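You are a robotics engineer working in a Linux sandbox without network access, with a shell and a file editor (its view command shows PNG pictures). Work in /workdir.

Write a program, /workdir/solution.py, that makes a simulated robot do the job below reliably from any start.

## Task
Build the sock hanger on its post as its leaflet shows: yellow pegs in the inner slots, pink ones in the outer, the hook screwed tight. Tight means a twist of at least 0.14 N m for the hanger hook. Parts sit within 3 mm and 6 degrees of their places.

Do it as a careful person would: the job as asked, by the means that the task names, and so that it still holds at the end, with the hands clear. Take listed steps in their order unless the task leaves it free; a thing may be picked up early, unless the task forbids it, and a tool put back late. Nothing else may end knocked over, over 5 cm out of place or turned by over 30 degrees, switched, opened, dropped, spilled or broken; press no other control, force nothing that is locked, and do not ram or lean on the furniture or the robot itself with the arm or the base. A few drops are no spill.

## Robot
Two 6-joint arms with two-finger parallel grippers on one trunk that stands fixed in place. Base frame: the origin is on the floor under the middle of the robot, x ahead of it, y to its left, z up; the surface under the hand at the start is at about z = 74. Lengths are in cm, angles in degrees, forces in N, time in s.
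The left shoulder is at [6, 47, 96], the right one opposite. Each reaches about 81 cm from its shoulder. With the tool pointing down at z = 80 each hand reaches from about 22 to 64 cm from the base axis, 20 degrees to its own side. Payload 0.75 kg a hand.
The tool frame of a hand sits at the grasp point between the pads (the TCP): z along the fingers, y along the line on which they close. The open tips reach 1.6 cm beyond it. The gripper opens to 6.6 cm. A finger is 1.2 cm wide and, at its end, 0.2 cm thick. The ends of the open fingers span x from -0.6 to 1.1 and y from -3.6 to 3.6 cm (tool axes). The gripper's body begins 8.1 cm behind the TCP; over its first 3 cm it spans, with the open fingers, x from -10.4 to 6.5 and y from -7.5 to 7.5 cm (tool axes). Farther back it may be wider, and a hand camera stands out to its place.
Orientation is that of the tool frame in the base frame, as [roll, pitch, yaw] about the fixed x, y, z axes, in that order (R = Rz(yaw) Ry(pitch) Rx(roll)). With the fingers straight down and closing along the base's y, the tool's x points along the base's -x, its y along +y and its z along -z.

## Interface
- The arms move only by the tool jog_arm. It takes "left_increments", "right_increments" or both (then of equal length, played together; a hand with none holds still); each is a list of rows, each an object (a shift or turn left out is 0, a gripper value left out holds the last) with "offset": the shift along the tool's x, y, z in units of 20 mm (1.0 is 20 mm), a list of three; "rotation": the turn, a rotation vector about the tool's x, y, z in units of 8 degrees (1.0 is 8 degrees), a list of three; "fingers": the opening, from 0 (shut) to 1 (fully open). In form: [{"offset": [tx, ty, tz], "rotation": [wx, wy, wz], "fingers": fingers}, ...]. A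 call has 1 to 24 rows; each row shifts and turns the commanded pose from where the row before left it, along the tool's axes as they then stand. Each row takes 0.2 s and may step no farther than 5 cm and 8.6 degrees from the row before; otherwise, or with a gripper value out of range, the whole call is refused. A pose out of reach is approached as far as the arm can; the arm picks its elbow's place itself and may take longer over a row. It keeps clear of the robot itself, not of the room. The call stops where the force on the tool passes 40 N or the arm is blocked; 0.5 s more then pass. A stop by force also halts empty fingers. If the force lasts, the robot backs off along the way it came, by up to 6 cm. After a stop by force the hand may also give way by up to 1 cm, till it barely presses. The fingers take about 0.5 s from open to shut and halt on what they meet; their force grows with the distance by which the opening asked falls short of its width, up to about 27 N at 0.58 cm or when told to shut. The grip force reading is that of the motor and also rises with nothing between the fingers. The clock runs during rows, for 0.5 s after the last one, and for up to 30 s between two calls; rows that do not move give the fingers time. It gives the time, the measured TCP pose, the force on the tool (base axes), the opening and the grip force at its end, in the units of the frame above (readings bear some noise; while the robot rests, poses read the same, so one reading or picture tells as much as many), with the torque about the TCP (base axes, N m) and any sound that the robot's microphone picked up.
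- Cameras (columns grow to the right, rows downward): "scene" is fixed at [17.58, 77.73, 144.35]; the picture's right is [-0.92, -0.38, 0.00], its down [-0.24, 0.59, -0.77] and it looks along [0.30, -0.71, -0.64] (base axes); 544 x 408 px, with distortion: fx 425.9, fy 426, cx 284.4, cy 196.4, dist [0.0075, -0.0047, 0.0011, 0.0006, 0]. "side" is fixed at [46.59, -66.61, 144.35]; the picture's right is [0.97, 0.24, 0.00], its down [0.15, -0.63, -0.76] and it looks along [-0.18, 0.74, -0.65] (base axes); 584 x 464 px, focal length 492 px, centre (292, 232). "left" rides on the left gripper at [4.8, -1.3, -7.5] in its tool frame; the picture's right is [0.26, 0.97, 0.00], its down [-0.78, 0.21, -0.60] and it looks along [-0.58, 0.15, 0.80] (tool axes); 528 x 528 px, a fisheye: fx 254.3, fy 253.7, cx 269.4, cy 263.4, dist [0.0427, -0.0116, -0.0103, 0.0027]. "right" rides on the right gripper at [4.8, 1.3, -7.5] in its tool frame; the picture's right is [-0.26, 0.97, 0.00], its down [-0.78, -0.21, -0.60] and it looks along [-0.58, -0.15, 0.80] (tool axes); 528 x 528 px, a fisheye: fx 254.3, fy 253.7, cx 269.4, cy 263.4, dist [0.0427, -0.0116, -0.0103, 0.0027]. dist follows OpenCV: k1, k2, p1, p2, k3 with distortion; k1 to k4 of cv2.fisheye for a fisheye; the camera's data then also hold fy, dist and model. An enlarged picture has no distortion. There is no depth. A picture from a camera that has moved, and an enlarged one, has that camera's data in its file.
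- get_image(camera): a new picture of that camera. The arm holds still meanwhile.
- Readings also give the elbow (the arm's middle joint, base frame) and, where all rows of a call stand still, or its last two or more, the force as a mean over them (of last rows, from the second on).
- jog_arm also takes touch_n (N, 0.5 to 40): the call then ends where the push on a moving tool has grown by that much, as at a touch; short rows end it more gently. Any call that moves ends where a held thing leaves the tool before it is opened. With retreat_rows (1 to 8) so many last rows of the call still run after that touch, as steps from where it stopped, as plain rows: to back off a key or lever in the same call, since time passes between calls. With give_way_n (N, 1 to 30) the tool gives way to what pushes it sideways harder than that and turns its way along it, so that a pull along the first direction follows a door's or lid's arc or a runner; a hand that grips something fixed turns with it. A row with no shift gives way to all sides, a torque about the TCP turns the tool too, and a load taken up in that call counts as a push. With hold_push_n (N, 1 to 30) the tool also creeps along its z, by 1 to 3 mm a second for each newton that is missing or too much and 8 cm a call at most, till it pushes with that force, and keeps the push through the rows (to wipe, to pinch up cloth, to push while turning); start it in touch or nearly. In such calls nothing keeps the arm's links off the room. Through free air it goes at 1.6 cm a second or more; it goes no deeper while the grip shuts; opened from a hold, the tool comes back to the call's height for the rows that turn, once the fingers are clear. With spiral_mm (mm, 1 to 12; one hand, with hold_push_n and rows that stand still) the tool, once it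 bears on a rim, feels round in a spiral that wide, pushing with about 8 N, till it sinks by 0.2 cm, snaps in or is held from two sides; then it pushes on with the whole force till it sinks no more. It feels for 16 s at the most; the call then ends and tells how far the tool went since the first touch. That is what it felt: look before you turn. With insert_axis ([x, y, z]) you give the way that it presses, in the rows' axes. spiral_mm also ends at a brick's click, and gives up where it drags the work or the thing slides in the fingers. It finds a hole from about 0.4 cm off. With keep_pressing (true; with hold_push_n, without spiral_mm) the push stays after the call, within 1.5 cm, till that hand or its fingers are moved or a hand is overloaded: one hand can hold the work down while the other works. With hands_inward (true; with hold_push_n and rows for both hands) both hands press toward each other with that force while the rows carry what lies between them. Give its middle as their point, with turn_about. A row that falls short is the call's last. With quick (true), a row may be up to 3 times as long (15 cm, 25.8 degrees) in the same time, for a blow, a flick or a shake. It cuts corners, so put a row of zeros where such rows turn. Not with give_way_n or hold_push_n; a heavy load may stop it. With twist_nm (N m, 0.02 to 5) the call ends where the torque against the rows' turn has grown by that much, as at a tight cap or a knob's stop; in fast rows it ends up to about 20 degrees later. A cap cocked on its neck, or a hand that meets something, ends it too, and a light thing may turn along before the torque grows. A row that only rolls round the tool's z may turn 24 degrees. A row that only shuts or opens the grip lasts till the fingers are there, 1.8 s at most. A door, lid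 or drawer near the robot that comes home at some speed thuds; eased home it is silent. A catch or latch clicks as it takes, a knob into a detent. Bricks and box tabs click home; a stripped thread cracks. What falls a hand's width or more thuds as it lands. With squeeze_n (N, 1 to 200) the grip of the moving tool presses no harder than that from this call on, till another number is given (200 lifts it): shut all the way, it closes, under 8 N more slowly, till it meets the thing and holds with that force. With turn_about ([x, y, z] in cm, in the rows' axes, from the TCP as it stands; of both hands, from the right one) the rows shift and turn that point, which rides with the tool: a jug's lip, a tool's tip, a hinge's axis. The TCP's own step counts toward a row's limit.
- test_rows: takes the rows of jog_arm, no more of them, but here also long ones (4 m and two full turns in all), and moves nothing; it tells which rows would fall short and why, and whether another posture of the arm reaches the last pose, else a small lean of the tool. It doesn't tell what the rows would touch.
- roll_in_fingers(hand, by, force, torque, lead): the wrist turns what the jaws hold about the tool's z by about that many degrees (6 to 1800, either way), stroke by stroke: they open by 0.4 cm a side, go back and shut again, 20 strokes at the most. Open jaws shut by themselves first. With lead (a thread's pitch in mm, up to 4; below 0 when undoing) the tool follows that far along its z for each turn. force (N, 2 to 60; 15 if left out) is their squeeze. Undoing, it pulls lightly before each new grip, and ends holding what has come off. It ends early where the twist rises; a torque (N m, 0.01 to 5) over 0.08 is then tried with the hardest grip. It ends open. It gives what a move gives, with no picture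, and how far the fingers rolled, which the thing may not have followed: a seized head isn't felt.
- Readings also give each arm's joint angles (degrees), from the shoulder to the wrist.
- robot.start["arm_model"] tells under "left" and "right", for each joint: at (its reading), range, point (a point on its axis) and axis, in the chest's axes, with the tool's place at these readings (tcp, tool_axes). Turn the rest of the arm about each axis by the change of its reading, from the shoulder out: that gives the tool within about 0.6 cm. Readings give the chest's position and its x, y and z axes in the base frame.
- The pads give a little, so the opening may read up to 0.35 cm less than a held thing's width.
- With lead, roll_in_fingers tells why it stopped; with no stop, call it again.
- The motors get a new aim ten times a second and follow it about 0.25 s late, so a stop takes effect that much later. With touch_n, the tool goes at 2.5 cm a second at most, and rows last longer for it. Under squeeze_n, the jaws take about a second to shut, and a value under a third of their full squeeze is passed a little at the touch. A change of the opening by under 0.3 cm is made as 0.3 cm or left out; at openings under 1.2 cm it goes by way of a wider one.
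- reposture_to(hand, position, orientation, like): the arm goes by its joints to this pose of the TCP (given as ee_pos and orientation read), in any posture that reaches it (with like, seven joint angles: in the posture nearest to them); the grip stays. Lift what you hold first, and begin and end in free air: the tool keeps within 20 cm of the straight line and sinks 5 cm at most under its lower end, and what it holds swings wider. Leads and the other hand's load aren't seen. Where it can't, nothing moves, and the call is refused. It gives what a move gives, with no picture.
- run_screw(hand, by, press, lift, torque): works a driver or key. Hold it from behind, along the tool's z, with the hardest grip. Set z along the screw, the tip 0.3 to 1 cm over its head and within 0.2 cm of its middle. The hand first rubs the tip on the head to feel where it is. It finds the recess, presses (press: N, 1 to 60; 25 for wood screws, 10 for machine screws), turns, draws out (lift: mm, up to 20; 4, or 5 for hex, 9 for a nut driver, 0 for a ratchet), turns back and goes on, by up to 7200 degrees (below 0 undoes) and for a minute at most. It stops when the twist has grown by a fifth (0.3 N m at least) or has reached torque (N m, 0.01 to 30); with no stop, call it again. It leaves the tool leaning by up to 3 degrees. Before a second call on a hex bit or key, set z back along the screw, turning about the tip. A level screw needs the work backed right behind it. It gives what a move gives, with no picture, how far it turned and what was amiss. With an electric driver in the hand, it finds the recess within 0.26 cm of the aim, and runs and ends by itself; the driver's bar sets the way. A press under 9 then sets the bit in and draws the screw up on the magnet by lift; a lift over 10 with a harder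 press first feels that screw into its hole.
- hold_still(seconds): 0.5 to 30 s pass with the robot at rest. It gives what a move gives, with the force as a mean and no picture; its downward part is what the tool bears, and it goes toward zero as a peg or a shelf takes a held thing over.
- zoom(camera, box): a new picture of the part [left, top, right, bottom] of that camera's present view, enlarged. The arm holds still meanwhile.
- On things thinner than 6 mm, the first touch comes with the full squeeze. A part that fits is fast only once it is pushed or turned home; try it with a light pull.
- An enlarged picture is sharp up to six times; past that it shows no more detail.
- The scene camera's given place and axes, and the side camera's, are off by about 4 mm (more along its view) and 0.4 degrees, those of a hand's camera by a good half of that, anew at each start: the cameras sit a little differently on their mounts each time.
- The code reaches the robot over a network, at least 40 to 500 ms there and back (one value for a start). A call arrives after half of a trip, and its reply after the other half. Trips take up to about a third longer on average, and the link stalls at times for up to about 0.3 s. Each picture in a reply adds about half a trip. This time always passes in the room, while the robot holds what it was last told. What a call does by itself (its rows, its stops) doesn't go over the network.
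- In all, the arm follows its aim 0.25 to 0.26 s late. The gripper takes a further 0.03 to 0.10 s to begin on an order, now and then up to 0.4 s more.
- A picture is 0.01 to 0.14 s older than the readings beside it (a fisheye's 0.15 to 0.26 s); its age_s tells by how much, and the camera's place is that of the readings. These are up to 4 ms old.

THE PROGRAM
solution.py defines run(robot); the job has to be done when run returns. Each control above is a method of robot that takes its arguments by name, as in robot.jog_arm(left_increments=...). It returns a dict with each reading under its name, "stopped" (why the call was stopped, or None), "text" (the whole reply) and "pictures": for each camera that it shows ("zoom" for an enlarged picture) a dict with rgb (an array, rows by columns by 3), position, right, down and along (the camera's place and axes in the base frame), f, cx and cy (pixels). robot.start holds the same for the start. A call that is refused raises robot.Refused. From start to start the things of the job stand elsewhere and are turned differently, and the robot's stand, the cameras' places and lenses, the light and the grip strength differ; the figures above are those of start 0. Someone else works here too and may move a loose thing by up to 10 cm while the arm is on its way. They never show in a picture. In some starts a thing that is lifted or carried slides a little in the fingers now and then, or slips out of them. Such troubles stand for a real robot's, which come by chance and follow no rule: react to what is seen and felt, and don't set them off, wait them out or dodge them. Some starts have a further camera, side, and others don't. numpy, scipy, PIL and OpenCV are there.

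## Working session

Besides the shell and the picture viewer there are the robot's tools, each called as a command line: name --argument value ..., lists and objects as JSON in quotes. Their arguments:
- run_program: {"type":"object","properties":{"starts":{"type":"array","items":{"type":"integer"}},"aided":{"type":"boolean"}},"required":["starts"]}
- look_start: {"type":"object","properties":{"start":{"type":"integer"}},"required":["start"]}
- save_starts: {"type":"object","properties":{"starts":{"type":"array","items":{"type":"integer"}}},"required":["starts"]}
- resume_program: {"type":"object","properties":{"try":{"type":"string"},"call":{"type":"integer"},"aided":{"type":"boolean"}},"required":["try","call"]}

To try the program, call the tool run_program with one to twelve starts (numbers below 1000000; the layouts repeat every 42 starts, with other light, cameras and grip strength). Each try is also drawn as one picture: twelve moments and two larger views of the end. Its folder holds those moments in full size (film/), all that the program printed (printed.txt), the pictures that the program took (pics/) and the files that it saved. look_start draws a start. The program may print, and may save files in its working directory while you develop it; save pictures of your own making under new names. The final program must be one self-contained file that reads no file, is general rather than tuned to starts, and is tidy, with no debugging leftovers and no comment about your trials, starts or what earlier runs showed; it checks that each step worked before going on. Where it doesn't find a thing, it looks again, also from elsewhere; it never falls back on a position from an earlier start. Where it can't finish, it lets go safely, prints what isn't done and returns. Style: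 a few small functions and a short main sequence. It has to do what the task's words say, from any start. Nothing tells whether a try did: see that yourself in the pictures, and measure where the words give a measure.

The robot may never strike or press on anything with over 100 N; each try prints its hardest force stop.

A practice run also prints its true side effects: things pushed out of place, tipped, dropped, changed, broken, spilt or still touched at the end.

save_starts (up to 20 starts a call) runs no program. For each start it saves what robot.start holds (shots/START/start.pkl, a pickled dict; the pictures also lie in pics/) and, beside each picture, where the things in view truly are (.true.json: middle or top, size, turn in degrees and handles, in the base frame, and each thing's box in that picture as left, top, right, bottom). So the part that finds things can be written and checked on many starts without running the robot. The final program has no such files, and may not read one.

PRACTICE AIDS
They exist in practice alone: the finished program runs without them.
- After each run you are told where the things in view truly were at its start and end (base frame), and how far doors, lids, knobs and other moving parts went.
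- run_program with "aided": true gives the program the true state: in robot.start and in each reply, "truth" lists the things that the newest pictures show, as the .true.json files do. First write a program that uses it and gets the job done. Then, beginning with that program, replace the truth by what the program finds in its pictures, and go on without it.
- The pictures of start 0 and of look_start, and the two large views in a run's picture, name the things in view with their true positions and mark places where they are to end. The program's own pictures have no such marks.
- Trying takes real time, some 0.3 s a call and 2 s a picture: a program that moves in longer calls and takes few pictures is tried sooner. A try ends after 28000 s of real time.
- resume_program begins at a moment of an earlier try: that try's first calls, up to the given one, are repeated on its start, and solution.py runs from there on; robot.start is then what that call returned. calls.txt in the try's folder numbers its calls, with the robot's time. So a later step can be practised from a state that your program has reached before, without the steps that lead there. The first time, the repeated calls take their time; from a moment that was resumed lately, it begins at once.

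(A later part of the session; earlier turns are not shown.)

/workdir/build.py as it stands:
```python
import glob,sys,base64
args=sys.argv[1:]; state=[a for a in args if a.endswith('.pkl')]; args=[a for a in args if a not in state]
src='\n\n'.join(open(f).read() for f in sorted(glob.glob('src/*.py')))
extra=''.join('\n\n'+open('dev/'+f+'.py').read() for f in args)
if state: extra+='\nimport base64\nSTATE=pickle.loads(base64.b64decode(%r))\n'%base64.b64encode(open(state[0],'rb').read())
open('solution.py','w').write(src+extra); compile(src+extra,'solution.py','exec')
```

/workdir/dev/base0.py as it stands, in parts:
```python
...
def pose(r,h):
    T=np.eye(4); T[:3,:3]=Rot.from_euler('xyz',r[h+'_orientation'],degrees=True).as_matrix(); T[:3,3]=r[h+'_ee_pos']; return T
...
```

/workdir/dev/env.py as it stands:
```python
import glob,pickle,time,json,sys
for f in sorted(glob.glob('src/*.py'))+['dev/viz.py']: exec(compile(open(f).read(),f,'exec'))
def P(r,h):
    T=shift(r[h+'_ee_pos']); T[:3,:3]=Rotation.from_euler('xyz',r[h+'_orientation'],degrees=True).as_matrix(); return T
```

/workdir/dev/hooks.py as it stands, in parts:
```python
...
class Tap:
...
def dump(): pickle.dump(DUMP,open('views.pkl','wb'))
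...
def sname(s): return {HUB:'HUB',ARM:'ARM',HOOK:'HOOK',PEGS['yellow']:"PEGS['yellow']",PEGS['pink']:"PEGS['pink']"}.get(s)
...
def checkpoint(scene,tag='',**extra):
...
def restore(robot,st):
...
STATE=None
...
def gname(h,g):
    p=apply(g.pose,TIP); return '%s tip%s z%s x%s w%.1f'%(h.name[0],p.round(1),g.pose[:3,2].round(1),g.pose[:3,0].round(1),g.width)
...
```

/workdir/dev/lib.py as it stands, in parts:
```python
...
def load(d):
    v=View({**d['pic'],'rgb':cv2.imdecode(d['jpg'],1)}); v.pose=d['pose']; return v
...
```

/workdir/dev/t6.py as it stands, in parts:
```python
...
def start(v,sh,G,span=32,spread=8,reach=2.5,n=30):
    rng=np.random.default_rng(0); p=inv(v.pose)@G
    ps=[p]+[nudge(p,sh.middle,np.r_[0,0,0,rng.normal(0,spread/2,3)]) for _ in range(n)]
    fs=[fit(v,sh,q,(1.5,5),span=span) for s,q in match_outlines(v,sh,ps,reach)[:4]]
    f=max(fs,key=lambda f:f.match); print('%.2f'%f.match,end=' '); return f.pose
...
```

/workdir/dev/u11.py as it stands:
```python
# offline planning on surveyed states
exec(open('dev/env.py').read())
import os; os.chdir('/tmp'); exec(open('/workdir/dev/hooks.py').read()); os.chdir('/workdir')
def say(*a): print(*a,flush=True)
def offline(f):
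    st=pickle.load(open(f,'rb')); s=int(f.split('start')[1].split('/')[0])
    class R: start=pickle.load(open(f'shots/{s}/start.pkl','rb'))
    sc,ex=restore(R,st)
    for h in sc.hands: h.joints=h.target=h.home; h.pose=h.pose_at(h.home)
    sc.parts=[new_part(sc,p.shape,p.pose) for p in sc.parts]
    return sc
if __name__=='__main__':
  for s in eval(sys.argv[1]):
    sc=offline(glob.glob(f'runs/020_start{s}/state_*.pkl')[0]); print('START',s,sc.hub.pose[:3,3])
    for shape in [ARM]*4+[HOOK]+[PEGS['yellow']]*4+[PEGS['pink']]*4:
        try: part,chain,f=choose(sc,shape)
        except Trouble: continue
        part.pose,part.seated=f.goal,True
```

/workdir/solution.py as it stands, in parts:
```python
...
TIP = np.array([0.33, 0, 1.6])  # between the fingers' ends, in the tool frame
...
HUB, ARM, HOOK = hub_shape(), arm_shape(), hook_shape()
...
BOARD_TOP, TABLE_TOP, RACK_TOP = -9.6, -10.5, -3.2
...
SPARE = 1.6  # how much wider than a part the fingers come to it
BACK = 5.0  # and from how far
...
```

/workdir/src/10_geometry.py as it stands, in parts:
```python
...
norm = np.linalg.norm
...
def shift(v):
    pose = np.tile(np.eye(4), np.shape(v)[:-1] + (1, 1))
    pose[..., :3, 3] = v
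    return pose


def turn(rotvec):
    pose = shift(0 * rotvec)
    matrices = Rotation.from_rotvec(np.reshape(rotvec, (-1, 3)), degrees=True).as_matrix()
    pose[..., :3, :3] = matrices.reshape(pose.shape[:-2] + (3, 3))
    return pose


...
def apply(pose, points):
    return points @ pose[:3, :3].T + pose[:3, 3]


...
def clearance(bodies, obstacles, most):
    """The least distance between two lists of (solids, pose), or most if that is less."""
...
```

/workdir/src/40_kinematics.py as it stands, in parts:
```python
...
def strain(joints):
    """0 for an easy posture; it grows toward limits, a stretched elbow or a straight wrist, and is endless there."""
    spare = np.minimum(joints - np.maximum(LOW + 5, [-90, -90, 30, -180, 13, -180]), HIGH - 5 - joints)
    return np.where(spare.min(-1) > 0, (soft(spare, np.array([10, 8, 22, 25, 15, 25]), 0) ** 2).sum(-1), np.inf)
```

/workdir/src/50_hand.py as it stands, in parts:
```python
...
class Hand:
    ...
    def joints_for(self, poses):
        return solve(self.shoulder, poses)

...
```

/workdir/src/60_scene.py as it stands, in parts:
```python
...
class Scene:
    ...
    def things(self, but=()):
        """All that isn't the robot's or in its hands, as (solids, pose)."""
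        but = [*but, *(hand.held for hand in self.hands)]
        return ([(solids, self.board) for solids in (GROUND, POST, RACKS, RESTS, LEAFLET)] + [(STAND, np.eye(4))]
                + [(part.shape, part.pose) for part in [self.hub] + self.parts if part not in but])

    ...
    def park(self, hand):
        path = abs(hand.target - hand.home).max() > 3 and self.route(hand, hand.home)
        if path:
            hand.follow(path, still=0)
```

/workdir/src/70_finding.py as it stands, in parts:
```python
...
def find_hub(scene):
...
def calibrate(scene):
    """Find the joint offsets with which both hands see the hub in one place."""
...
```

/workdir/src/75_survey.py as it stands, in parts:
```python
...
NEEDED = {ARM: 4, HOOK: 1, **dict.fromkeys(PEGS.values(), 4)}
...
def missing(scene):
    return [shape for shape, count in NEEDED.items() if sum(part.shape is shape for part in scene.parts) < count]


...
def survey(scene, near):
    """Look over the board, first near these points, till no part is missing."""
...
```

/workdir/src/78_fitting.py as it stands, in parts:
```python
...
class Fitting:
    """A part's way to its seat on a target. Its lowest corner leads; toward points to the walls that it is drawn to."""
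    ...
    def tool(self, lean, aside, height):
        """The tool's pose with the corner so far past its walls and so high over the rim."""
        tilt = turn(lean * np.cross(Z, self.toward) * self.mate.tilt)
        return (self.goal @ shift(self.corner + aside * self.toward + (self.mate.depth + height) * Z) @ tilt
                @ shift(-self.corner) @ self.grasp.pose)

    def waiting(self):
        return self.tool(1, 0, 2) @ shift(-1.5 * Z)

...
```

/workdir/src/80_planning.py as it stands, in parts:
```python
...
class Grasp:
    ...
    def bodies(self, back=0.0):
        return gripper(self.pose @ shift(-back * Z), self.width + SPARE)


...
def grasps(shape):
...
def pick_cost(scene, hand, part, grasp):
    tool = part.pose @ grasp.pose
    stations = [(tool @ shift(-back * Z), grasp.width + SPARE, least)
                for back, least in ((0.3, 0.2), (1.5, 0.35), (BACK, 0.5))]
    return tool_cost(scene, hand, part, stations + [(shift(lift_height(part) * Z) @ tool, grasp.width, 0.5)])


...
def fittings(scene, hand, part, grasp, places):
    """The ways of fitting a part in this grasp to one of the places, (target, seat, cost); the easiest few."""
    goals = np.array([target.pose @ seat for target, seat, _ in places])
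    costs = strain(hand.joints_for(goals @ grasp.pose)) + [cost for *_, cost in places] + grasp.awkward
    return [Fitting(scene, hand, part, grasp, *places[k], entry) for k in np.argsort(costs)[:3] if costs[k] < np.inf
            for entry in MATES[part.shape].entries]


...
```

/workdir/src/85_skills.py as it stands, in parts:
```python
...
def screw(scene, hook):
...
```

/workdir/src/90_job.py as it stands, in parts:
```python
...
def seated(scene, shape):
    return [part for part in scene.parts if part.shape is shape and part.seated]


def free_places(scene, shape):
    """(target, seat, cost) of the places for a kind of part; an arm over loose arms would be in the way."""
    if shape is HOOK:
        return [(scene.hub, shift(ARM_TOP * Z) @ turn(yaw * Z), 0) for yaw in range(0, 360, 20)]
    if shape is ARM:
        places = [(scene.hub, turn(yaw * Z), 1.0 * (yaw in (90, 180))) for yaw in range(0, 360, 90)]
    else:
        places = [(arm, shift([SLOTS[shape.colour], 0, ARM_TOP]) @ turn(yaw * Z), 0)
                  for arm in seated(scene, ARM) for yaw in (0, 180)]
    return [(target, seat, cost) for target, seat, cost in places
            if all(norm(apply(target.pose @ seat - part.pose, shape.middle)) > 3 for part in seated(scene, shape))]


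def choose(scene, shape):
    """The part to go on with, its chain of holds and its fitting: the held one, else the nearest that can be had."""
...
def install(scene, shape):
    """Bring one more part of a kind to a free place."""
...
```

```bash
cd /workdir; cat > dev/u14.py <<'E'
__name__='x'; exec(open('dev/u11.py').read())
for s in eval(sys.argv[1]):
    sc=offline(glob.glob(f'runs/020_start{s}/state_*.pkl')[0]); print('START',s,sc.hub.pose[:3,3]); L,R=sc.hands
    arms=[p for p in sc.parts if p.shape is ARM]
    for k in (1,2,3): arms[k].pose,arms[k].seated=sc.hub.pose@turn(90*k*Z),True
    for g in grasps(ARM):
        if g.awkward<5 and abs(apply(g.pose,TIP)[0]-2.6)<0.4 and g.pose[0,2]>0.4:
            for e in MATES[ARM].entries:
                f=Fitting(sc,L,arms[0],g,sc.hub,np.eye(4),0,e); home=f.tool(0,0,-2)
                P=[home@shift(-0.3*Z),f.tool(1,0,-0.45),f.waiting(),home@shift(-BACK*Z)]; J=L.joints_for(np.array(P))
                print(gname(L,g),e[1][:2],'%.1f'%f.cost,strain(J).round(1),J[1].round(),[round(float(clearance(L.bodies(j,o),sc.things([arms[0]]),2)),2) for j,o in zip(J,(3.8,2.2,2.2,3.8))])
E
python dev/u14.py "[10,8]" | sed "s/  */ /g; s/\[ /[/g; s/ \]/]/g; s/'//g; s/\. / /g; s/tip\[[^]]*\]//; s/w2.2//"
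```

```text
START 10 [54.66 1.03 84.4]
l  z[1 0 -0.] x[0 0 1.]  [-1 -1.] inf [inf inf inf inf] [-43 59 82 -177 60 11.] [-0.73, -1.71, -0.9, -0.73]
l  z[1 0 -0.] x[0 0 1.]  [-1 1.] inf [inf inf inf inf] [-43 59 82 -179 60 -14.] [-0.73, -1.71, -0.9, -0.73]
l  z[1 0 -0.] x[0 0 1.]  [1 -1.] inf [inf inf inf inf] [-44 50 84 180 35 13.] [-0.73, -0.19, -2.21, -0.73]
l  z[1 0 -0.] x[0 0 1.]  [1 1.] inf [inf inf inf inf] [-42 51 84 -173 35 -18.] [-0.73, -0.19, -2.21, -0.73]
l  z[1 0 -0.3] x[-0.3 0 -1.]  [-1 -1.] inf [inf inf inf inf] [-45 50 86 177 40 -165.] [-0.48, -1.51, -1.46, -1.55]
l  z[1 0 -0.3] x[-0.3 0 -1.]  [-1 1.] inf [inf inf 1.4 inf] [-41 50 86 -170 41 160.] [-0.48, -0.06, -1.46, -1.55]
l  z[1 0 -0.3] x[-0.3 0 -1.]  [1 -1.] inf [inf inf inf inf] [-45 46 79 157 12 -145.] [-0.48, -0.97, 1.39, -1.55]
l  z[1 0 -0.3] x[-0.3 0 -1.]  [1 1.] inf [inf 0.9 inf inf] [-40 46 79 -142 14 132.] [-0.48, -0.97, 1.39, -1.55]
l  z[1 0 -0.3] x[0.3 0 1.]  [-1 -1.] inf [inf inf inf inf] [-44 51 86 177 41 15.] [-0.35, -0.32, -2.2, -0.71]
l  z[1 0 -0.3] x[0.3 0 1.]  [-1 1.] inf [inf inf inf inf] [-41 51 86 -171 41 -19.] [-0.35, -0.42, -2.2, -0.71]
l  z[1 0 -0.3] x[0.3 0 1.]  [1 -1.] inf [inf 1.3 inf inf] [-45 46 80 159 13 32.] [-0.35, -2.17, -0.87, -0.71]
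l  z[1 0 -0.3] x[0.3 0 1.]  [1 1.] inf [inf 0.8 0.9 inf] [-40 46 80 -145 15 -45.] [-0.35, -2.22, -0.87, -0.71]
l  z[0.9 0 -0.5] x[-0.5 0 -0.9]  [-1 -1.] inf [inf 0.7 0.7 inf] [-46 45 83 159 19 -149.] [-0.31, -1.25, 0.98, 0.68]
l  z[0.9 0 -0.5] x[-0.5 0 -0.9]  [-1 1.] inf [inf 0.3 0.4 inf] [-40 45 83 -148 20 140.] [-0.31, -1.25, 0.98, 0.68]
l  z[0.9 0 -0.5] x[-0.5 0 -0.9]  [1 -1.] inf [inf 0.5 0.4 inf] [-47 46 67 31 17 -21.] [-0.31, 0.72, 2.0, 0.68]
l  z[0.9 0 -0.5] x[-0.5 0 -0.9]  [1 1.] inf [inf 0.3 0.2 inf] [-39 47 67 -38 19 29.] [-0.31, 0.72, 2.0, 0.68]
l  z[0.9 0 -0.5] x[0.5 0 0.9]  [-1 -1.] inf [inf 0.7 0.7 inf] [-46 45 84 160 20 30.] [-0.48, -2.18, -1.37, 0.97]
l  z[0.9 0 -0.5] x[0.5 0 0.9]  [-1 1.] inf [inf 0.3 0.3 inf] [-40 46 83 -150 21 -38.] [-0.48, -2.18, -1.37, 0.97]
l  z[0.9 0 -0.5] x[0.5 0 0.9]  [1 -1.] inf [inf 0.9 0.9 inf] [-47 46 69 34 16 157.] [-0.48, -0.08, 2.0, 0.97]
l  z[0.9 0 -0.5] x[0.5 0 0.9]  [1 1.] inf [inf 0.5 0.4 inf] [-39 47 68 -40 18 -148.] [-0.48, -0.08, 2.0, 0.97]
l  z[0.7 0 -0.7] x[-0.7 0 -0.7]  [-1 -1.] inf [0.1 inf 0.8 0.2] [-47 44 73 53 13 -44.] [0.0, 0.39, 2.0, 1.65]
l  z[0.7 0 -0.7] x[-0.7 0 -0.7]  [-1 1.] inf [0.1 0.7 0.5 0.2] [-39 45 72 -58 16 50.] [0.0, 0.39, 2.0, 1.65]
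l  z[0.7 0 -0.7] x[-0.7 0 -0.7]  [1 -1.] inf [0.1 0.1 0.1 0.2] [-47 54 45 16 46 -5.] [0.0, 1.07, 2.0, 1.65]
l  z[0.7 0 -0.7] x[-0.7 0 -0.7]  [1 1.] inf [0.1 0.2 0.1 0.2] [-39 55 43 -18 48 9.] [0.0, 1.07, 2.0, 1.65]
l  z[0.7 0 -0.7] x[0.7 0 0.7]  [-1 -1.] inf [inf inf 0.9 inf] [-47 44 75 58 12 131.] [-0.19, -0.38, 1.85, 1.65]
l  z[0.7 0 -0.7] x[0.7 0 0.7]  [-1 1.] inf [inf 0.7 0.6 inf] [-39 45 74 -62 15 -126.] [-0.19, -0.37, 1.88, 1.65]
l  z[0.7 0 -0.7] x[0.7 0 0.7]  [1 -1.] inf [inf inf inf inf] [-47 53 48 17 44 174.] [-0.19, 0.8, 2.0, 1.65]
l  z[0.7 0 -0.7] x[0.7 0 0.7]  [1 1.] inf [inf inf inf inf] [-39 54 47 -19 45 -170.] [-0.19, 0.8, 2.0, 1.65]
l  z[0.5 0 -0.9] x[-0.9 0 -0.5]  [-1 -1.] 2.6 [0.9 0 0 0.1] [-48 50 54 21 38 -11.] [0.32, 0.65, 2.0, 1.82]
l  z[0.5 0 -0.9] x[-0.9 0 -0.5]  [-1 1.] 2.6 [0.9 0 0 0.1] [-38 51 53 -23 40 16.] [0.32, 0.65, 2.0, 1.82]
l  z[0.5 0 -0.9] x[-0.9 0 -0.5]  [1 -1.] inf [0.9 inf inf 0.1] [-48 69 11 13 79 0.] [0.32, 0.15, 2.0, 1.82]
l  z[0.5 0 -0.9] x[-0.9 0 -0.5]  [1 1.] inf [0.9 inf inf 0.1] [-39 69 11 -14 79 3.] [0.32, 0.11, 2.0, 1.82]
l  z[0.5 0 -0.9] x[0.9 0 0.5]  [-1 -1.] inf [inf 0.8 0.9 inf] [-48 49 57 21 36 168.] [0.17, 0.49, 2.0, 1.82]
l  z[0.5 0 -0.9] x[0.9 0 0.5]  [-1 1.] inf [inf 0.5 0.6 inf] [-38 50 56 -24 38 -163.] [0.17, 0.49, 2.0, 1.82]
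l  z[0.5 0 -0.9] x[0.9 0 0.5]  [1 -1.] inf [inf inf inf inf] [-48 70 11 13 79 -180.] [0.17, 0.26, 2.0, 1.82]
l  z[0.5 0 -0.9] x[0.9 0 0.5]  [1 1.] inf [inf inf inf inf] [-39 70 11 -14 79 -177.] [0.17, 0.25, 2.0, 1.82]
START 8 [54.85 -4.24 84.57]
l  z[1 0 -0.] x[0 0 1.]  [-1 -1.] inf [inf inf inf inf] [-47 64 69 179 52 14.] [-0.73, -1.71, -0.9, -0.73]
l  z[1 0 -0.] x[0 0 1.]  [-1 1.] inf [inf inf inf inf] [-47 64 69 177 52 -11.] [-0.73, -1.71, -0.9, -0.73]
l  z[1 0 -0.] x[0 0 1.]  [1 -1.] inf [inf inf inf inf] [-48 56 70 173 28 19.] [-0.73, -0.19, -2.21, -0.73]
l  z[1 0 -0.] x[0 0 1.]  [1 1.] inf [inf inf inf inf] [-46 56 71 -179 28 -14.] [-0.73, -0.19, -2.21, -0.73]
l  z[1 0 -0.3] x[-0.3 0 -1.]  [-1 -1.] inf [inf inf 1.3 inf] [-48 55 73 170 33 -159.] [-0.48, -1.51, -1.46, -1.55]
l  z[1 0 -0.3] x[-0.3 0 -1.]  [-1 1.] inf [inf inf inf inf] [-45 55 74 -175 33 163.] [-0.48, -0.06, -1.46, -1.55]
l  z[1 0 -0.3] x[-0.3 0 -1.]  [1 -1.] inf [inf inf inf inf] [-49 53 64 114 8 -104.] [-0.48, -0.97, 1.39, -1.55]
l  z[1 0 -0.3] x[-0.3 0 -1.]  [1 1.] inf [inf inf inf inf] [-44 53 65 -125 7 114.] [-0.48, -0.97, 1.39, -1.55]
l  z[1 0 -0.3] x[0.3 0 1.]  [-1 -1.] inf [inf inf inf inf] [-48 56 73 171 34 20.] [-0.35, -0.32, -2.2, -0.71]
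l  z[1 0 -0.3] x[0.3 0 1.]  [-1 1.] inf [inf inf inf inf] [-45 56 73 -175 34 -17.] [-0.35, -0.42, -2.2, -0.71]
l  z[1 0 -0.3] x[0.3 0 1.]  [1 -1.] inf [inf inf inf inf] [-49 53 66 122 9 69.] [-0.35, -2.17, -0.87, -0.71]
l  z[1 0 -0.3] x[0.3 0 1.]  [1 1.] inf [inf inf inf inf] [-44 53 66 -134 7 -58.] [-0.35, -2.22, -0.87, -0.71]
l  z[0.9 0 -0.5] x[-0.5 0 -0.9]  [-1 -1.] inf [inf 0.9 0.9 inf] [-50 51 69 136 14 -127.] [-0.31, -1.25, 0.98, 0.68]
l  z[0.9 0 -0.5] x[-0.5 0 -0.9]  [-1 1.] inf [inf inf inf inf] [-44 51 70 -146 13 135.] [-0.31, -1.25, 0.98, 0.68]
l  z[0.9 0 -0.5] x[-0.5 0 -0.9]  [1 -1.] inf [inf 0 0 inf] [-50 56 48 25 27 -15.] [-0.31, 0.72, 2.0, 0.68]
l  z[0.9 0 -0.5] x[-0.5 0 -0.9]  [1 1.] inf [inf 0 0 inf] [-43 56 49 -22 25 10.] [-0.31, 0.72, 2.0, 0.68]
l  z[0.9 0 -0.5] x[0.5 0 0.9]  [-1 -1.] inf [inf 0.8 0.8 inf] [-50 52 70 139 15 50.] [-0.48, -2.18, -1.37, 0.97]
l  z[0.9 0 -0.5] x[0.5 0 0.9]  [-1 1.] inf [inf 1 1 inf] [-44 51 71 -149 14 -42.] [-0.48, -2.18, -1.37, 0.97]
l  z[0.9 0 -0.5] x[0.5 0 0.9]  [1 -1.] inf [inf 0.6 0.6 inf] [-50 55 51 27 25 164.] [-0.48, -0.08, 2.0, 0.97]
l  z[0.9 0 -0.5] x[0.5 0 0.9]  [1 1.] inf [inf 1 1 inf] [-43 55 52 -23 24 -168.] [-0.48, -0.08, 2.0, 0.97]
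l  z[0.7 0 -0.7] x[-0.7 0 -0.7]  [-1 -1.] inf [0.2 0.2 0.2 0.] [-51 53 56 38 21 -29.] [0.0, 0.39, 2.0, 1.65]
l  z[0.7 0 -0.7] x[-0.7 0 -0.7]  [-1 1.] inf [0.2 0.4 0.3 0.] [-43 52 57 -34 19 24.] [0.0, 0.39, 2.0, 1.65]
l  z[0.7 0 -0.7] x[-0.7 0 -0.7]  [1 -1.] inf [0.2 inf inf 0.] [-51 71 11 15 62 -3.] [0.0, 0.35, 2.0, 1.65]
l  z[0.7 0 -0.7] x[-0.7 0 -0.7]  [1 1.] inf [0.2 inf inf 0.] [-42 71 11 -13 62 0.] [0.0, 0.37, 2.0, 1.65]
l  z[0.7 0 -0.7] x[0.7 0 0.7]  [-1 -1.] inf [inf 0.3 0.3 inf] [-50 52 58 41 20 148.] [-0.19, -0.38, 1.85, 1.65]
l  z[0.7 0 -0.7] x[0.7 0 0.7]  [-1 1.] inf [inf 0.6 0.5 inf] [-43 52 59 -37 18 -153.] [-0.19, -0.37, 1.88, 1.65]
l  z[0.7 0 -0.7] x[0.7 0 0.7]  [1 -1.] inf [inf inf inf inf] [-51 72 11 15 62 177.] [-0.19, 0.43, 2.0, 1.65]
l  z[0.7 0 -0.7] x[0.7 0 0.7]  [1 1.] inf [inf inf inf inf] [-43 72 11 -13 62 -180.] [-0.19, 0.6, 2.0, 1.65]
l  z[0.5 0 -0.9] x[-0.9 0 -0.5]  [-1 -1.] inf [inf inf inf inf] [-51 68 20 17 55 -7.] [-0.44, 0.65, 2.0, 2.0]
l  z[0.5 0 -0.9] x[-0.9 0 -0.5]  [-1 1.] inf [inf inf inf inf] [-42 66 23 -16 53 5.] [-0.44, 0.65, 2.0, 2.0]
l  z[0.5 0 -0.9] x[-0.9 0 -0.5]  [1 -1.] inf [inf inf inf inf] [-51 70 11 14 79 -2.] [-0.44, -0.06, 2.0, 2.0]
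l  z[0.5 0 -0.9] x[-0.9 0 -0.5]  [1 1.] inf [inf inf inf inf] [-42 70 11 -13 78 0.] [-0.44, 0.13, 2.0, 2.0]
l  z[0.5 0 -0.9] x[0.9 0 0.5]  [-1 -1.] inf [inf inf inf inf] [-51 63 29 19 50 171.] [-0.47, 0.49, 2.0, 1.96]
l  z[0.5 0 -0.9] x[0.9 0 0.5]  [-1 1.] inf [inf inf inf inf] [-42 62 31 -17 49 -173.] [-0.47, 0.49, 2.0, 1.96]
l  z[0.5 0 -0.9] x[0.9 0 0.5]  [1 -1.] inf [inf inf inf inf] [-51 70 11 14 79 178.] [-0.47, -0.08, 2.0, 1.96]
l  z[0.5 0 -0.9] x[0.9 0 0.5]  [1 1.] inf [inf inf inf inf] [-42 70 11 -13 78 -180.] [-0.47, 0.15, 2.0, 1.96]
```

```bash
cd /workdir; cat > dev/u15.py <<'E'
__name__='x'; exec(open('dev/u11.py').read())
for s in eval(sys.argv[1]):
    sc=offline(glob.glob(f'runs/020_start{s}/state_*.pkl')[0]); print('START',s,sc.hub.pose[:3,3]); L,R=sc.hands
    for _ in range(4):
        try: part,chain,f=choose(sc,ARM)
        except Trouble: break
        part.pose,part.seated=f.goal,True
    pl=free_places(sc,ARM)
    for p in sc.parts:
        if p.shape is ARM and not p.seated:
            print('left over',apply(p.pose,ARM.middle),p.pose[:3,0],p.pose[:3,2])
            for h in sc.hands:
                print('  picks',[gname(h,g) for g in grasps(ARM) if pick_cost(sc,h,p,g)<9][:4])
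                print('  ends',[gname(h,g) for g in grasps(ARM) if min([f.cost for f in fittings(sc,h,p,g,pl)],default=np.inf)<19][:4])
E
python dev/u15.py "[10,8]" | grep -v STEP | sed "s/  */ /g; s/\[ /[/g; s/ \]/]/g; s/'//g; s/\. / /g; s/w2.2//g"
```

```text
START 10 [54.66 1.03 84.4]
left over [69.33 28.28 75.94] [-0.75 -0.66 -0.01] [0.66 -0.75 0.01]
 picks []
 ends [l tip[2.6 0 0.4] z[0.5 0 -0.9] x[-0.9 0 -0.5] , l tip[3.3 0 0.6] z[0.7 0 -0.7] x[-0.7 0 -0.7] ]
 picks []
 ends []
START 8 [54.85 -4.24 84.57]
left over [64.75 9.21 75.77] [0.75 0.65 -0.13] [0.09 0.1 0.99]
 picks []
 ends [l tip[3.3 0 0.6] z[0.7 0 -0.7] x[-0.7 0 -0.7] ]
 picks []
 ends [r tip[2.6 0 0.3] z[-0.3 0 -1.] x[1 0 -0.3] , r tip[2.6 0 0.4] z[-0.5 0 -0.9] x[0.9 0 -0.5] , r tip[2.7 0 0.6] z[-0.9 0 -0.5] x[-0.5 0 0.9] , r tip[3.4 0 0.3] z[-0.3 0 -1.] x[1 0 -0.3] ]
left over [55.17 25.16 76.42] [-0.99 -0.11 -0.06] [-0.11 0.99 0.05]
 picks []
 ends [l tip[3.3 0 0.6] z[0.7 0 -0.7] x[-0.7 0 -0.7] ]
 picks []
 ends [r tip[2.6 0 0.3] z[-0.3 0 -1.] x[1 0 -0.3] , r tip[2.6 0 0.4] z[-0.5 0 -0.9] x[0.9 0 -0.5] , r tip[2.7 0 0.6] z[-0.9 0 -0.5] x[-0.5 0 0.9] , r tip[3.4 0 0.3] z[-0.3 0 -1.] x[1 0 -0.3] ]
```

```bash
cd /workdir; cat > dev/u15.py <<'E'
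__name__='x'; exec(open('dev/u11.py').read())
def why(sc,h,p,g):
    tool=p.pose@g.pose; P=np.array([tool@shift(-b*Z) for b in (0.3,1.5,BACK)]+[shift(4*Z)@tool]); J=h.joints_for(P); s=strain(J)
    if s.min()<np.inf:
        th=sc.things([p]); c=[min((round(float(clearance(h.bodies(j,g.width+SPARE),[t],2)),2),k) for k,t in enumerate(th)) for j in J]
        print('   ',gname(h,g),s.round(1),J[0].round(),c)
for s in eval(sys.argv[1]):
    sc=offline(glob.glob(f'runs/020_start{s}/state_*.pkl')[0]); print('START',s,sc.hub.pose[:3,3]); L,R=sc.hands
    for _ in range(4):
        try: part,chain,f=choose(sc,ARM)
        except Trouble: break
        part.pose,part.seated=f.goal,True
    for p in sc.parts:
        if p.shape is ARM and not p.seated:
            print('left over',apply(p.pose,ARM.middle),p.pose[:3,0],p.pose[:3,2])
            for g in grasps(ARM):
                if (p.pose@g.pose)[2,2]<-0.4: why(sc,L,p,g)
E
python dev/u15.py "[10,8]" | grep -v STEP | sed "s/  */ /g; s/\[ /[/g; s/ \]/]/g; s/'//g; s/\. / /g; s/w2.2//g" | cut -c1-170 | head -70
```

```text
START 10 [54.66 1.03 84.4]
left over [69.33 28.28 75.94] [-0.75 -0.66 -0.01] [0.66 -0.75 0.01]
START 8 [54.85 -4.24 84.57]
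left over [64.75 9.21 75.77] [0.75 0.65 -0.13] [0.09 0.1 0.99]
left over [55.17 25.16 76.42] [-0.99 -0.11 -0.06] [-0.11 0.99 0.05]
 l tip[4.8 -0.2 0.5] z[-0.9 -0.5 0.] x[-0.5 0.9 0.] w1.0 [0 0 0 0.] [-35 46 105 120 45 31.] [(-2.99, 0), (-2.44, 0), (-0.39, 0), (-0.42, 3)]
 l tip[4.8 -0.4 0.5] z[-0.7 -0.7 0.] x[0.7 -0.7 0.] w1.0 [0 0 0 0.] [-32 41 100 92 30 -119.] [(-0.29, 3), (0.23, 3), (1.93, 3), (2.0, 0)]
 l tip[4.8 -0.4 0.5] z[-0.7 -0.7 0.] x[-0.7 0.7 0.] w1.0 [0 0 0 0.] [-33 42 101 94 30 59.] [(-0.29, 3), (0.19, 3), (1.92, 3), (1.94, 3)]
 l tip[4.9 -0.6 0.5] z[-0.5 -0.9 0.] x[0.9 -0.5 0.] w1.0 [0 0 0 0.] [-29 41 90 46 30 -71.] [(-0.2, 3), (0.21, 3), (2.0, 0), (2.0, 0)]
 l tip[4.9 -0.6 0.5] z[-0.5 -0.9 0.] x[-0.9 0.5 0.] w1.0 [0 0 0 0.] [-30 41 92 47 29 107.] [(-0.29, 3), (0.23, 3), (2.0, 0), (2.0, 0)]
 l tip[5 -0.7 0.5] z[-0.3 -1 0.] x[1 -0.3 0.] w1.0 [0 0 0 0.] [-26 45 77 17 45 -43.] [(-0.24, 3), (0.27, 3), (2.0, 0), (2.0, 0)]
 l tip[5 -0.7 0.5] z[-0.3 -1 0.] x[-1 0.3 0.] w1.0 [0 0 0 0.] [-26 45 79 18 44 137.] [(-0.24, 3), (0.22, 3), (2.0, 0), (2.0, 0)]
 l tip[5.2 -0.9 0.5] z[0 -1 0.] x[1 0 0.] w1.0 [0 0 0 0.] [-23 54 58 5 67 -31.] [(-0.25, 3), (0.27, 3), (2.0, 0), (2.0, 0)]
 l tip[5.2 -0.9 0.5] z[0 -1 0.] x[-1 0 0.] w1.0 [0 0 0 0.] [-23 53 60 5 66 149.] [(-0.25, 3), (0.22, 3), (2.0, 0), (2.0, 0)]
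 l tip[10.1 -0.2 0.5] z[-0.9 -0.5 0.] x[0.5 -0.9 0.] w1.0 [0.1 0.1 0.1 0.] [-40 43 114 119 50 -154.] [(-0.63, 0), (-0.35, 3), (1.04, 3), (0.83, 3)]
 l tip[10.1 -0.2 0.5] z[-0.9 -0.5 0.] x[-0.5 0.9 0.] w1.0 [0 0 0 0.] [-41 44 114 119 50 25.] [(-2.38, 0), (-1.84, 0), (-0.27, 0), (0.58, 0)]
 l tip[10.1 -0.4 0.5] z[-0.7 -0.7 0.] x[0.7 -0.7 0.] w1.0 [0 0 0 0.] [-37 38 110 98 33 -131.] [(-0.07, 3), (0.36, 3), (1.48, 3), (1.83, 3)]
 l tip[10.1 -0.4 0.5] z[-0.7 -0.7 0.] x[-0.7 0.7 0.] w1.0 [0 0 0 0.] [-38 38 111 100 33 47.] [(-0.21, 3), (0.3, 3), (1.57, 3), (2.0, 0)]
 l tip[10.2 -0.6 0.5] z[-0.5 -0.9 0.] x[0.9 -0.5 0.] w1.0 [0 0 0 0.] [-33 36 102 56 28 -86.] [(0.1, 3), (0.5, 3), (2.0, 0), (1.81, 3)]
 l tip[10.2 -0.6 0.5] z[-0.5 -0.9 0.] x[-0.9 0.5 0.] w1.0 [0 0 0 0.] [-34 36 103 57 27 92.] [(0.02, 3), (0.5, 3), (2.0, 0), (1.96, 3)]
 l tip[10.3 -0.7 0.5] z[-0.3 -1 0.] x[1 -0.3 0.] w1.0 [0 0 0 0.] [-29 39 91 21 39 -50.] [(0.2, 3), (0.6, 3), (2.0, 0), (2.0, 0)]
 l tip[10.3 -0.7 0.5] z[-0.3 -1 0.] x[-1 0.3 0.] w1.0 [0 0 0 0.] [-30 38 92 21 38 129.] [(0.14, 3), (0.59, 3), (2.0, 0), (2.0, 0)]
 l tip[10.5 -0.9 0.5] z[0 -1 0.] x[1 0 0.] w1.0 [0 0 0 0.] [-26 45 76 5 58 -35.] [(0.09, 3), (0.5, 3), (2.0, 0), (1.98, 3)]
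 l tip[10.5 -0.9 0.5] z[0 -1 0.] x[-1 0 0.] w1.0 [0 0 0 0.] [-26 44 78 5 57 145.] [(0.11, 3), (0.54, 3), (2.0, 0), (2.0, 0)]
 l tip[10.7 -0.7 0.5] z[0.3 -1 0.] x[1 0.3 0.] w1.0 [0 0 0 0.] [-23 55 57 -3 80 -29.] [(0.13, 3), (0.56, 3), (2.0, 0), (2.0, 0)]
 l tip[10.7 -0.7 0.5] z[0.3 -1 0.] x[-1 -0.3 0.] w1.0 [0.1 0.1 0.1 0.1] [-23 54 60 -3 79 151.] [(0.13, 3), (0.54, 3), (2.0, 0), (2.0, 0)]
```

```bash
cd /workdir; python - <<'E'
import json,glob,pickle,numpy as np
st=pickle.load(open('shots/8/start.pkl','rb')); print(st['arm_model']['left']['range'])
t=json.load(open(glob.glob('shots/8/pics/*scene*.true.json')[0])); print([o for o in t if 'arm' in o['name']][:2])
rows=[]
for s in range(42):
    seen={}
    for f in glob.glob(f'shots/{s}/pics/*.true.json'):
        for o in json.load(open(f)):
            if 'hanger arm' in o['name']: seen[tuple(o['centre'])]=o
    for c,o in seen.items():
        v=np.array(c[:2])-[6,47]; d=np.hypot(*v); a=(o['yaw']-np.degrees(np.arctan2(v[1],v[0]))+90)%180-90
        if d>55: rows.append((round(d),round(abs(a)),s,c,o['tilt'],round(np.hypot(c[0]-6,c[1]+47))))
for r in sorted(rows,reverse=True): print(r)
E
```

```text
[[-175.0, 175.0], [-104.0, 70.0], [0.0, 0.0], [2.0, 178.0], [-175.0, 175.0], [-105.0, 126.0], [-175.0, 175.0]]Traceback (most recent call last):
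  File "<stdin>", line 3, in <module>
TypeError: string indices must be integers, not 'str'
```

```bash
cd /workdir; python - <<'E'
import json,glob,pickle,numpy as np
t=json.load(open(glob.glob('shots/8/pics/*scene*.true.json')[0]))['things']; print([o for o in t if 'arm' in o['name']][:1])
rows=[]
for s in range(42):
    seen={}
    for f in glob.glob(f'shots/{s}/pics/*.true.json'):
        for o in json.load(open(f))['things']:
            if 'hanger arm' in o['name']: seen[tuple(o['centre'])]=o
    for c,o in seen.items():
        v=np.array(c[:2])-[6,47]; d=np.hypot(*v); a=(o['yaw']-np.degrees(np.arctan2(v[1],v[0]))+90)%180-90
        if d>56: rows.append((round(d),round(abs(a)),s,c,o['tilt'],round(np.hypot(c[0]-6,c[1]+47))))
for r in sorted(rows,reverse=True): print(r)
E
```

```text
[{'name': 'hanger arm', 'centre': [54.6, 35.4, 75.3], 'size': [13.7, 2.2, 3.0], 'yaw': -118.0, 'tilt': 45, 'foot_top_z': [73.5, 77.2], 'box': [165, 287, 212, 314]}]
(75, 39, 40, (60.3, -4.3, 75.5), 9, 69)
(74, 54, 2, (63.1, -0.3, 75.5), 9, 74)
(72, 34, 38, (51.9, -9.1, 75.5), 9, 60)
(69, 72, 8, (64.6, 9.7, 75.5), 9, 82)
(67, 81, 2, (70.6, 27.5, 75.5), 180, 99)
(67, 57, 10, (69.9, 28.2, 76.0), 90, 99)
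(65, 68, 26, (54.0, 3.9, 75.5), 9, 70)
(64, 46, 21, (58.4, 10.9, 75.5), 9, 78)
(64, 12, 22, (69.3, 36.9, 75.1), 13, 105)
(63, 77, 17, (45.4, -2.3, 75.5), 9, 60)
(63, 12, 28, (34.1, -9.2, 75.5), 9, 47)
(63, 10, 12, (67.0, 30.4, 75.1), 13, 99)
(62, 64, 21, (65.2, 28.1, 76.4), 180, 96)
(62, 54, 12, (41.4, -3.8, 75.5), 9, 56)
(62, 37, 31, (49.9, 3.2, 75.5), 9, 67)
(62, 33, 41, (53.2, 7.0, 75.5), 9, 72)
(61, 81, 24, (66.6, 41.8, 75.5), 180, 108)
(61, 62, 33, (65.7, 33.7, 75.5), 9, 100)
(61, 60, 29, (56.0, 11.4, 75.5), 9, 77)
(61, 60, 13, (49.4, 4.4, 75.5), 9, 67)
(61, 54, 6, (53.6, 8.4, 75.5), 9, 73)
(61, 9, 30, (57.5, 13.4, 75.5), 9, 79)
(61, 7, 9, (67.3, 46.1, 75.0), 5, 111)
(60, 31, 19, (62.2, 26.8, 76.5), 172, 93)
(60, 29, 25, (61.9, 25.5, 75.4), 10, 92)
(59, 63, 7, (60.5, 24.3, 76.7), 3, 90)
(59, 61, 17, (56.5, 16.2, 76.4), 180, 81)
(59, 54, 15, (32.0, -5.7, 75.5), 9, 49)
(58, 70, 37, (56.9, 19.3, 76.0), 90, 84)
(58, 66, 0, (53.8, 14.0, 75.5), 9, 77)
(58, 28, 20, (60.9, 26.9, 76.0), 90, 92)
(58, 11, 8, (49.2, 8.3, 75.5), 9, 70)
(57, 79, 12, (56.6, 20.5, 76.0), 90, 84)
(57, 70, 3, (58.4, 24.5, 75.5), 9, 89)
(57, 66, 22, (59.4, 25.9, 75.5), 9, 90)
(57, 63, 22, (62.7, 49.8, 75.1), 13, 112)
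(57, 43, 14, (56.4, 20.4, 75.5), 9, 84)
(57, 36, 37, (41.3, 1.7, 75.5), 9, 60)
(57, 36, 4, (52.6, 13.8, 75.5), 9, 77)
(57, 29, 26, (59.0, 25.5, 75.0), 5, 90)
(57, 26, 1, (56.5, 20.1, 75.5), 9, 84)
(57, 19, 35, (54.8, 17.1, 75.5), 9, 81)
(57, 18, 36, (60.0, 30.2, 76.2), 10, 94)
(56, 6, 11, (61.3, 36.0, 76.4), 180, 100)
```

```bash
cd /workdir
python - <<'E'
def sub(f,a,b):
    s=open(f).read(); assert s.count(a)==1,(f,a,s.count(a)); open(f,'w').write(s.replace(a,b))
sub('src/90_job.py',"1.0 * (yaw in (90, 180)))","2.5 * (yaw > 90))")
sub('src/90_job.py',"an arm over loose arms would be in the way","near arms would be in the way of far ones")
E
cat >> src/90_job.py <<'E'


def get_ready(scene):
    for hand in scene.hands[::-1]:
        scene.park(hand)
    find_hub(scene)
    calibrate(scene)
    survey(scene, apply(scene.board, np.array([[0, 25, BOARD_TOP], [-2, -27, BOARD_TOP]])))
E
cat > dev/x18.py <<'E'
def report(scene):
    n={NAMES[s]:len(seated(scene,s)) for s in NEEDED}; return ''.join(str(v) for v in n.values())
def run(robot):
    robot=Tap(robot); t0=time.time()
    try:
        if STATE: scene,_=restore(robot,STATE)
        else:
            scene=Scene(robot); get_ready(scene); say('STEP missing',[sname(s) for s in missing(scene)]); checkpoint(scene,'survey')
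        for shape,count in NEEDED.items():
            while len(seated(scene,shape))<count:
                part=install(scene,shape); say('STEP truth',[(t['name'][:10],t['centre'],t['tilt']) for t in TRUTH[0] or [] if norm(t['centre']-apply(part.pose,shape.middle))<3.5]); checkpoint(scene,NAMES[shape])
            if shape is HOOK and not getattr(scene,'tight',0): screw(scene,seated(scene,HOOK)[0]); scene.tight=1; checkpoint(scene,'tight')
        for hand in scene.hands: scene.park(hand)
        print('DONE',end=' ')
    except Exception as e: say(traceback.format_exc()); print('EXC',repr(e)[:80],end=' ')
    finally: print(report(scene),'cpu %.0f real %.0f'%(time.process_time(),time.time()-t0)); dump()
E
python build.py hooks x18
```

```text
(no output)
```

run_program --starts '[1,3,4,5]' --aided true

```text
start 1: the program ran to its end; ended at 298 s after 169 calls; force stops 0; side effects: hanger arm0 is still touched; picture: runs/031_start1/film.png
truly, at the start (base frame, cm): hanger arm middle [56.5, 20.1, 75.5], turned -54.0 degrees; hanger arm middle [60.1, 42.0, 75.5], turned -94.0 degrees; hanger arm middle [39.9, 50.0, 76.4], turned -106.0 degrees; hanger arm middle [34.3, 18.3, 75.5], turned -128.0 degrees; yellow peg middle [52.7, -10.0, 79.0], turned -90.0 degrees; yellow peg middle [52.7, -20.0, 79.0], turned -90.0 degrees; yellow peg middle [44.7, -25.0, 79.0], turned -90.0 degrees; yellow peg middle [44.7, -15.0, 79.0], turned -90.0 degrees; pink peg middle [52.7, -15.0, 79.0], turned -90.0 degrees; pink peg middle [52.7, -25.0, 79.0], turned -90.0 degrees; pink peg middle [44.7, -10.0, 79.0], turned -90.0 degrees; pink peg middle [44.7, -20.0, 79.0], turned -90.0 degrees; hanger hook middle [30.3, -12.9, 77.5], turned 114.0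 degrees; hanger hub middle [45.2, 11.0, 83.4], turned -45.0 degrees; sock hanger board middle [45.7, 11.0, 77.8], turned -90.0 degrees
truly, at the end (base frame, cm): hanger arm middle [56.7, 19.9, 80.5], turned -54.0 degrees; hanger arm middle [60.1, 42.0, 75.5], turned -94.0 degrees; hanger arm middle [39.9, 50.0, 76.4], turned -106.0 degrees; hanger arm middle [51.1, 16.9, 83.4], turned 45.0 degrees; yellow peg middle [52.7, -10.0, 79.0], turned -90.0 degrees; yellow peg middle [52.7, -20.0, 79.0], turned -90.0 degrees; yellow peg middle [44.7, -25.0, 79.0], turned -90.0 degrees; yellow peg middle [44.7, -15.0, 79.0], turned -90.0 degrees; pink peg middle [52.7, -15.0, 79.0], turned -90.0 degrees; pink peg middle [52.7, -25.0, 79.0], turned -90.0 degrees; pink peg middle [44.7, -10.0, 79.0], turned -90.0 degrees; pink peg middle [44.7, -20.0, 79.0], turned -90.0 degrees; hanger hook middle [30.3, -12.9, 77.5], turned 113.0 degrees; hanger hub middle [45.3, 11.1, 83.4], turned -45.0 degrees; sock hanger board middle [45.7, 11.0, 77.8], turned -90.0 degrees; sock hanger leaflet middle [75.0, 10.6, 87.3], turned -96.0 degrees
EXC Trouble("a arm doesn't get to its place") 1000 cpu 112 real 367

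start 3: the program ran to its end; ended at 519 s after 289 calls; force stops 0; side effects: hanger hook on the floor; picture: runs/031_start3/film.png
truly, at the start (base frame, cm): hanger arm middle [58.4, 24.5, 75.5], turned 87.0 degrees; hanger arm middle [48.2, 30.3, 76.8], turned -90.0 degrees; hanger arm middle [41.6, 18.2, 75.5], turned -71.0 degrees; hanger arm middle [37.0, 35.0, 76.7], turned -16.0 degrees; yellow peg middle [52.7, -20.0, 79.0], turned -90.0 degrees; yellow peg middle [52.7, -30.0, 79.0], turned -90.0 degrees; yellow peg middle [44.7, -35.0, 79.0], turned -90.0 degrees; yellow peg middle [44.7, -25.0, 79.0], turned -90.0 degrees; pink peg middle [52.7, -25.0, 79.0], turned -90.0 degrees; pink peg middle [52.7, -35.0, 79.0], turned -90.0 degrees; pink peg middle [44.7, -20.0, 79.0], turned -90.0 degrees; pink peg middle [44.7, -30.0, 79.0], turned -90.0 degrees; hanger hook middle [32.3, -21.0, 77.5], turned 52.0 degrees; hanger hub middle [45.2, 1.0, 83.4], turned -45.0 degrees; sock hanger board middle [45.7, 1.0, 77.8], turned -90.0 degrees
truly, at the end (base frame, cm): hanger arm middle [39.4, 6.8, 83.8], turned 135.0 degrees; hanger arm middle [51.0, 6.8, 83.8], turned 45.0 degrees; hanger arm middle [51.0, -4.8, 83.8], turned -45.0 degrees; hanger arm middle [39.4, -4.8, 83.8], turned -135.0 degrees; yellow peg middle [52.7, -20.0, 79.0], turned -90.0 degrees; yellow peg middle [52.7, -30.0, 79.0], turned -90.0 degrees; yellow peg middle [44.7, -35.0, 79.0], turned -90.0 degrees; yellow peg middle [44.7, -25.0, 79.0], turned -90.0 degrees; pink peg middle [52.7, -25.0, 79.0], turned -90.0 degrees; pink peg middle [52.7, -35.0, 79.0], turned -90.0 degrees; pink peg middle [44.7, -20.0, 79.0], turned -90.0 degrees; pink peg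 middle [44.7, -30.0, 79.0], turned -90.0 degrees; hanger hook middle [28.2, -45.9, 1.6], turned -168.0 degrees; new impeller middle [53.9, -77.0, 75.2], turned -90.0 degrees
EXC Trouble('no hook can be brought to its place') 4000 cpu 162 real 644

start 4: the program ran to its end; ended at 474 s after 260 calls; force stops 0; side effects: none; picture: runs/031_start4/film.png
truly, at the start (base frame, cm): hanger arm middle [35.1, 31.4, 76.0], turned 113.0 degrees; hanger arm middle [52.7, 32.2, 75.8], turned 121.0 degrees; hanger arm middle [52.6, 13.8, 75.5], turned -179.0 degrees; hanger arm middle [41.8, 19.3, 76.1], turned -90.0 degrees; yellow peg middle [52.7, -25.0, 79.0], turned -90.0 degrees; yellow peg middle [52.7, -35.0, 79.0], turned -90.0 degrees; yellow peg middle [44.7, -40.0, 79.0], turned -90.0 degrees; yellow peg middle [44.7, -30.0, 79.0], turned -90.0 degrees; pink peg middle [52.7, -30.0, 79.0], turned -90.0 degrees; pink peg middle [52.7, -40.0, 79.0], turned -90.0 degrees; pink peg middle [44.7, -25.0, 79.0], turned -90.0 degrees; pink peg middle [44.7, -35.0, 79.0], turned -90.0 degrees; hanger hook middle [37.4, -30.7, 77.5], turned 46.0 degrees; hanger hub middle [45.2, -4.0, 83.4], turned -45.0 degrees; sock hanger board middle [45.7, -4.0, 77.8], turned -90.0 degrees
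truly, at the end (base frame, cm): hanger arm middle [50.9, 1.8, 83.8], turned 46.0 degrees; hanger arm middle [39.5, -9.8, 83.8], turned -134.0 degrees; hanger arm middle [39.4, 1.7, 83.8], turned 136.0 degrees; hanger arm middle [51.1, -9.7, 83.8], turned -44.0 degrees; yellow peg middle [52.7, -25.0, 79.0], turned -90.0 degrees; yellow peg middle [52.7, -35.0, 79.0], turned -90.0 degrees; yellow peg middle [44.7, -40.0, 79.0], turned -90.0 degrees; yellow peg middle [44.9, -30.0, 79.1], turned -90.0 degrees; pink peg middle [52.7, -30.0, 79.0], turned -90.0 degrees; pink peg middle [52.7, -40.0, 79.0], turned -90.0 degrees; pink peg middle [44.7, -25.0, 79.0], turned -90.0 degrees; pink peg middle [44.7, -35.0, 79.0], turned -90.0 degrees; hanger hook middle [42.5, -34.0, 77.4], turned -28.0 degrees; hanger hub middle [45.2, -4.0, 83.4], turned -44.0 degrees; sock hanger board middle [45.7, -4.0, 77.8], turned -90.0 degrees
EXC Trouble('no hook can be brought to its place') 4000 cpu 155 real 576

start 5: the program ran to its end; ended at 250 s after 116 calls; force stops 0; side effects: hanger arm1 is still touched; picture: runs/031_start5/film.png
truly, at the start (base frame, cm): hanger arm middle [59.1, 40.9, 75.1], turned 55.0 degrees; hanger arm middle [42.7, 9.7, 75.5], turned -116.0 degrees; hanger arm middle [41.2, 30.3, 76.8], turned -90.0 degrees; hanger arm middle [51.0, 26.3, 76.0], turned -73.0 degrees; yellow peg middle [52.7, -20.0, 79.0], turned -90.0 degrees; yellow peg middle [52.7, -30.0, 79.0], turned -90.0 degrees; yellow peg middle [44.7, -35.0, 79.0], turned -90.0 degrees; yellow peg middle [44.7, -25.0, 79.0], turned -90.0 degrees; pink peg middle [52.7, -25.0, 79.0], turned -90.0 degrees; pink peg middle [52.7, -35.0, 79.0], turned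 -90.0 degrees; pink peg middle [44.7, -20.0, 79.0], turned -90.0 degrees; pink peg middle [44.7, -30.0, 79.0], turned -90.0 degrees; hanger hook middle [32.7, -23.3, 77.5], turned 46.0 degrees; hanger hub middle [45.2, 1.0, 83.4], turned -45.0 degrees; sock hanger board middle [45.7, 1.0, 77.8], turned -90.0 degrees; sock hanger leaflet middle [73.3, 2.4, 87.3], turned -91.0 degrees
truly, at the end (base frame, cm): hanger arm middle [59.1, 40.9, 75.1], turned 55.0 degrees; hanger arm middle [42.9, 9.5, 80.3], turned -116.0 degrees; hanger arm middle [41.2, 30.3, 76.8], turned -90.0 degrees; hanger arm middle [51.0, 26.3, 76.0], turned -73.0 degrees; yellow peg middle [52.7, -20.0, 79.0], turned -90.0 degrees; yellow peg middle [52.7, -30.0, 79.0], turned -90.0 degrees; yellow peg middle [44.7, -35.0, 79.0], turned -90.0 degrees; yellow peg middle [44.7, -25.0, 79.0], turned -90.0 degrees; pink peg middle [52.7, -25.0, 79.0], turned -90.0 degrees; pink peg middle [52.7, -35.0, 79.0], turned -90.0 degrees; pink peg middle [44.7, -20.0, 79.0], turned -90.0 degrees; pink peg middle [44.7, -30.0, 79.0], turned -90.0 degrees; hanger hook middle [32.7, -23.3, 77.5], turned 46.0 degrees; hanger hub middle [45.2, 1.0, 83.4], turned -45.0 degrees; sock hanger board middle [45.7, 1.0, 77.8], turned -90.0 degrees; sock hanger leaflet middle [73.3, 2.4, 87.3], turned -91.0 degrees
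EXC Trouble("a arm doesn't get to its place") 0000 cpu 101 real 300
```

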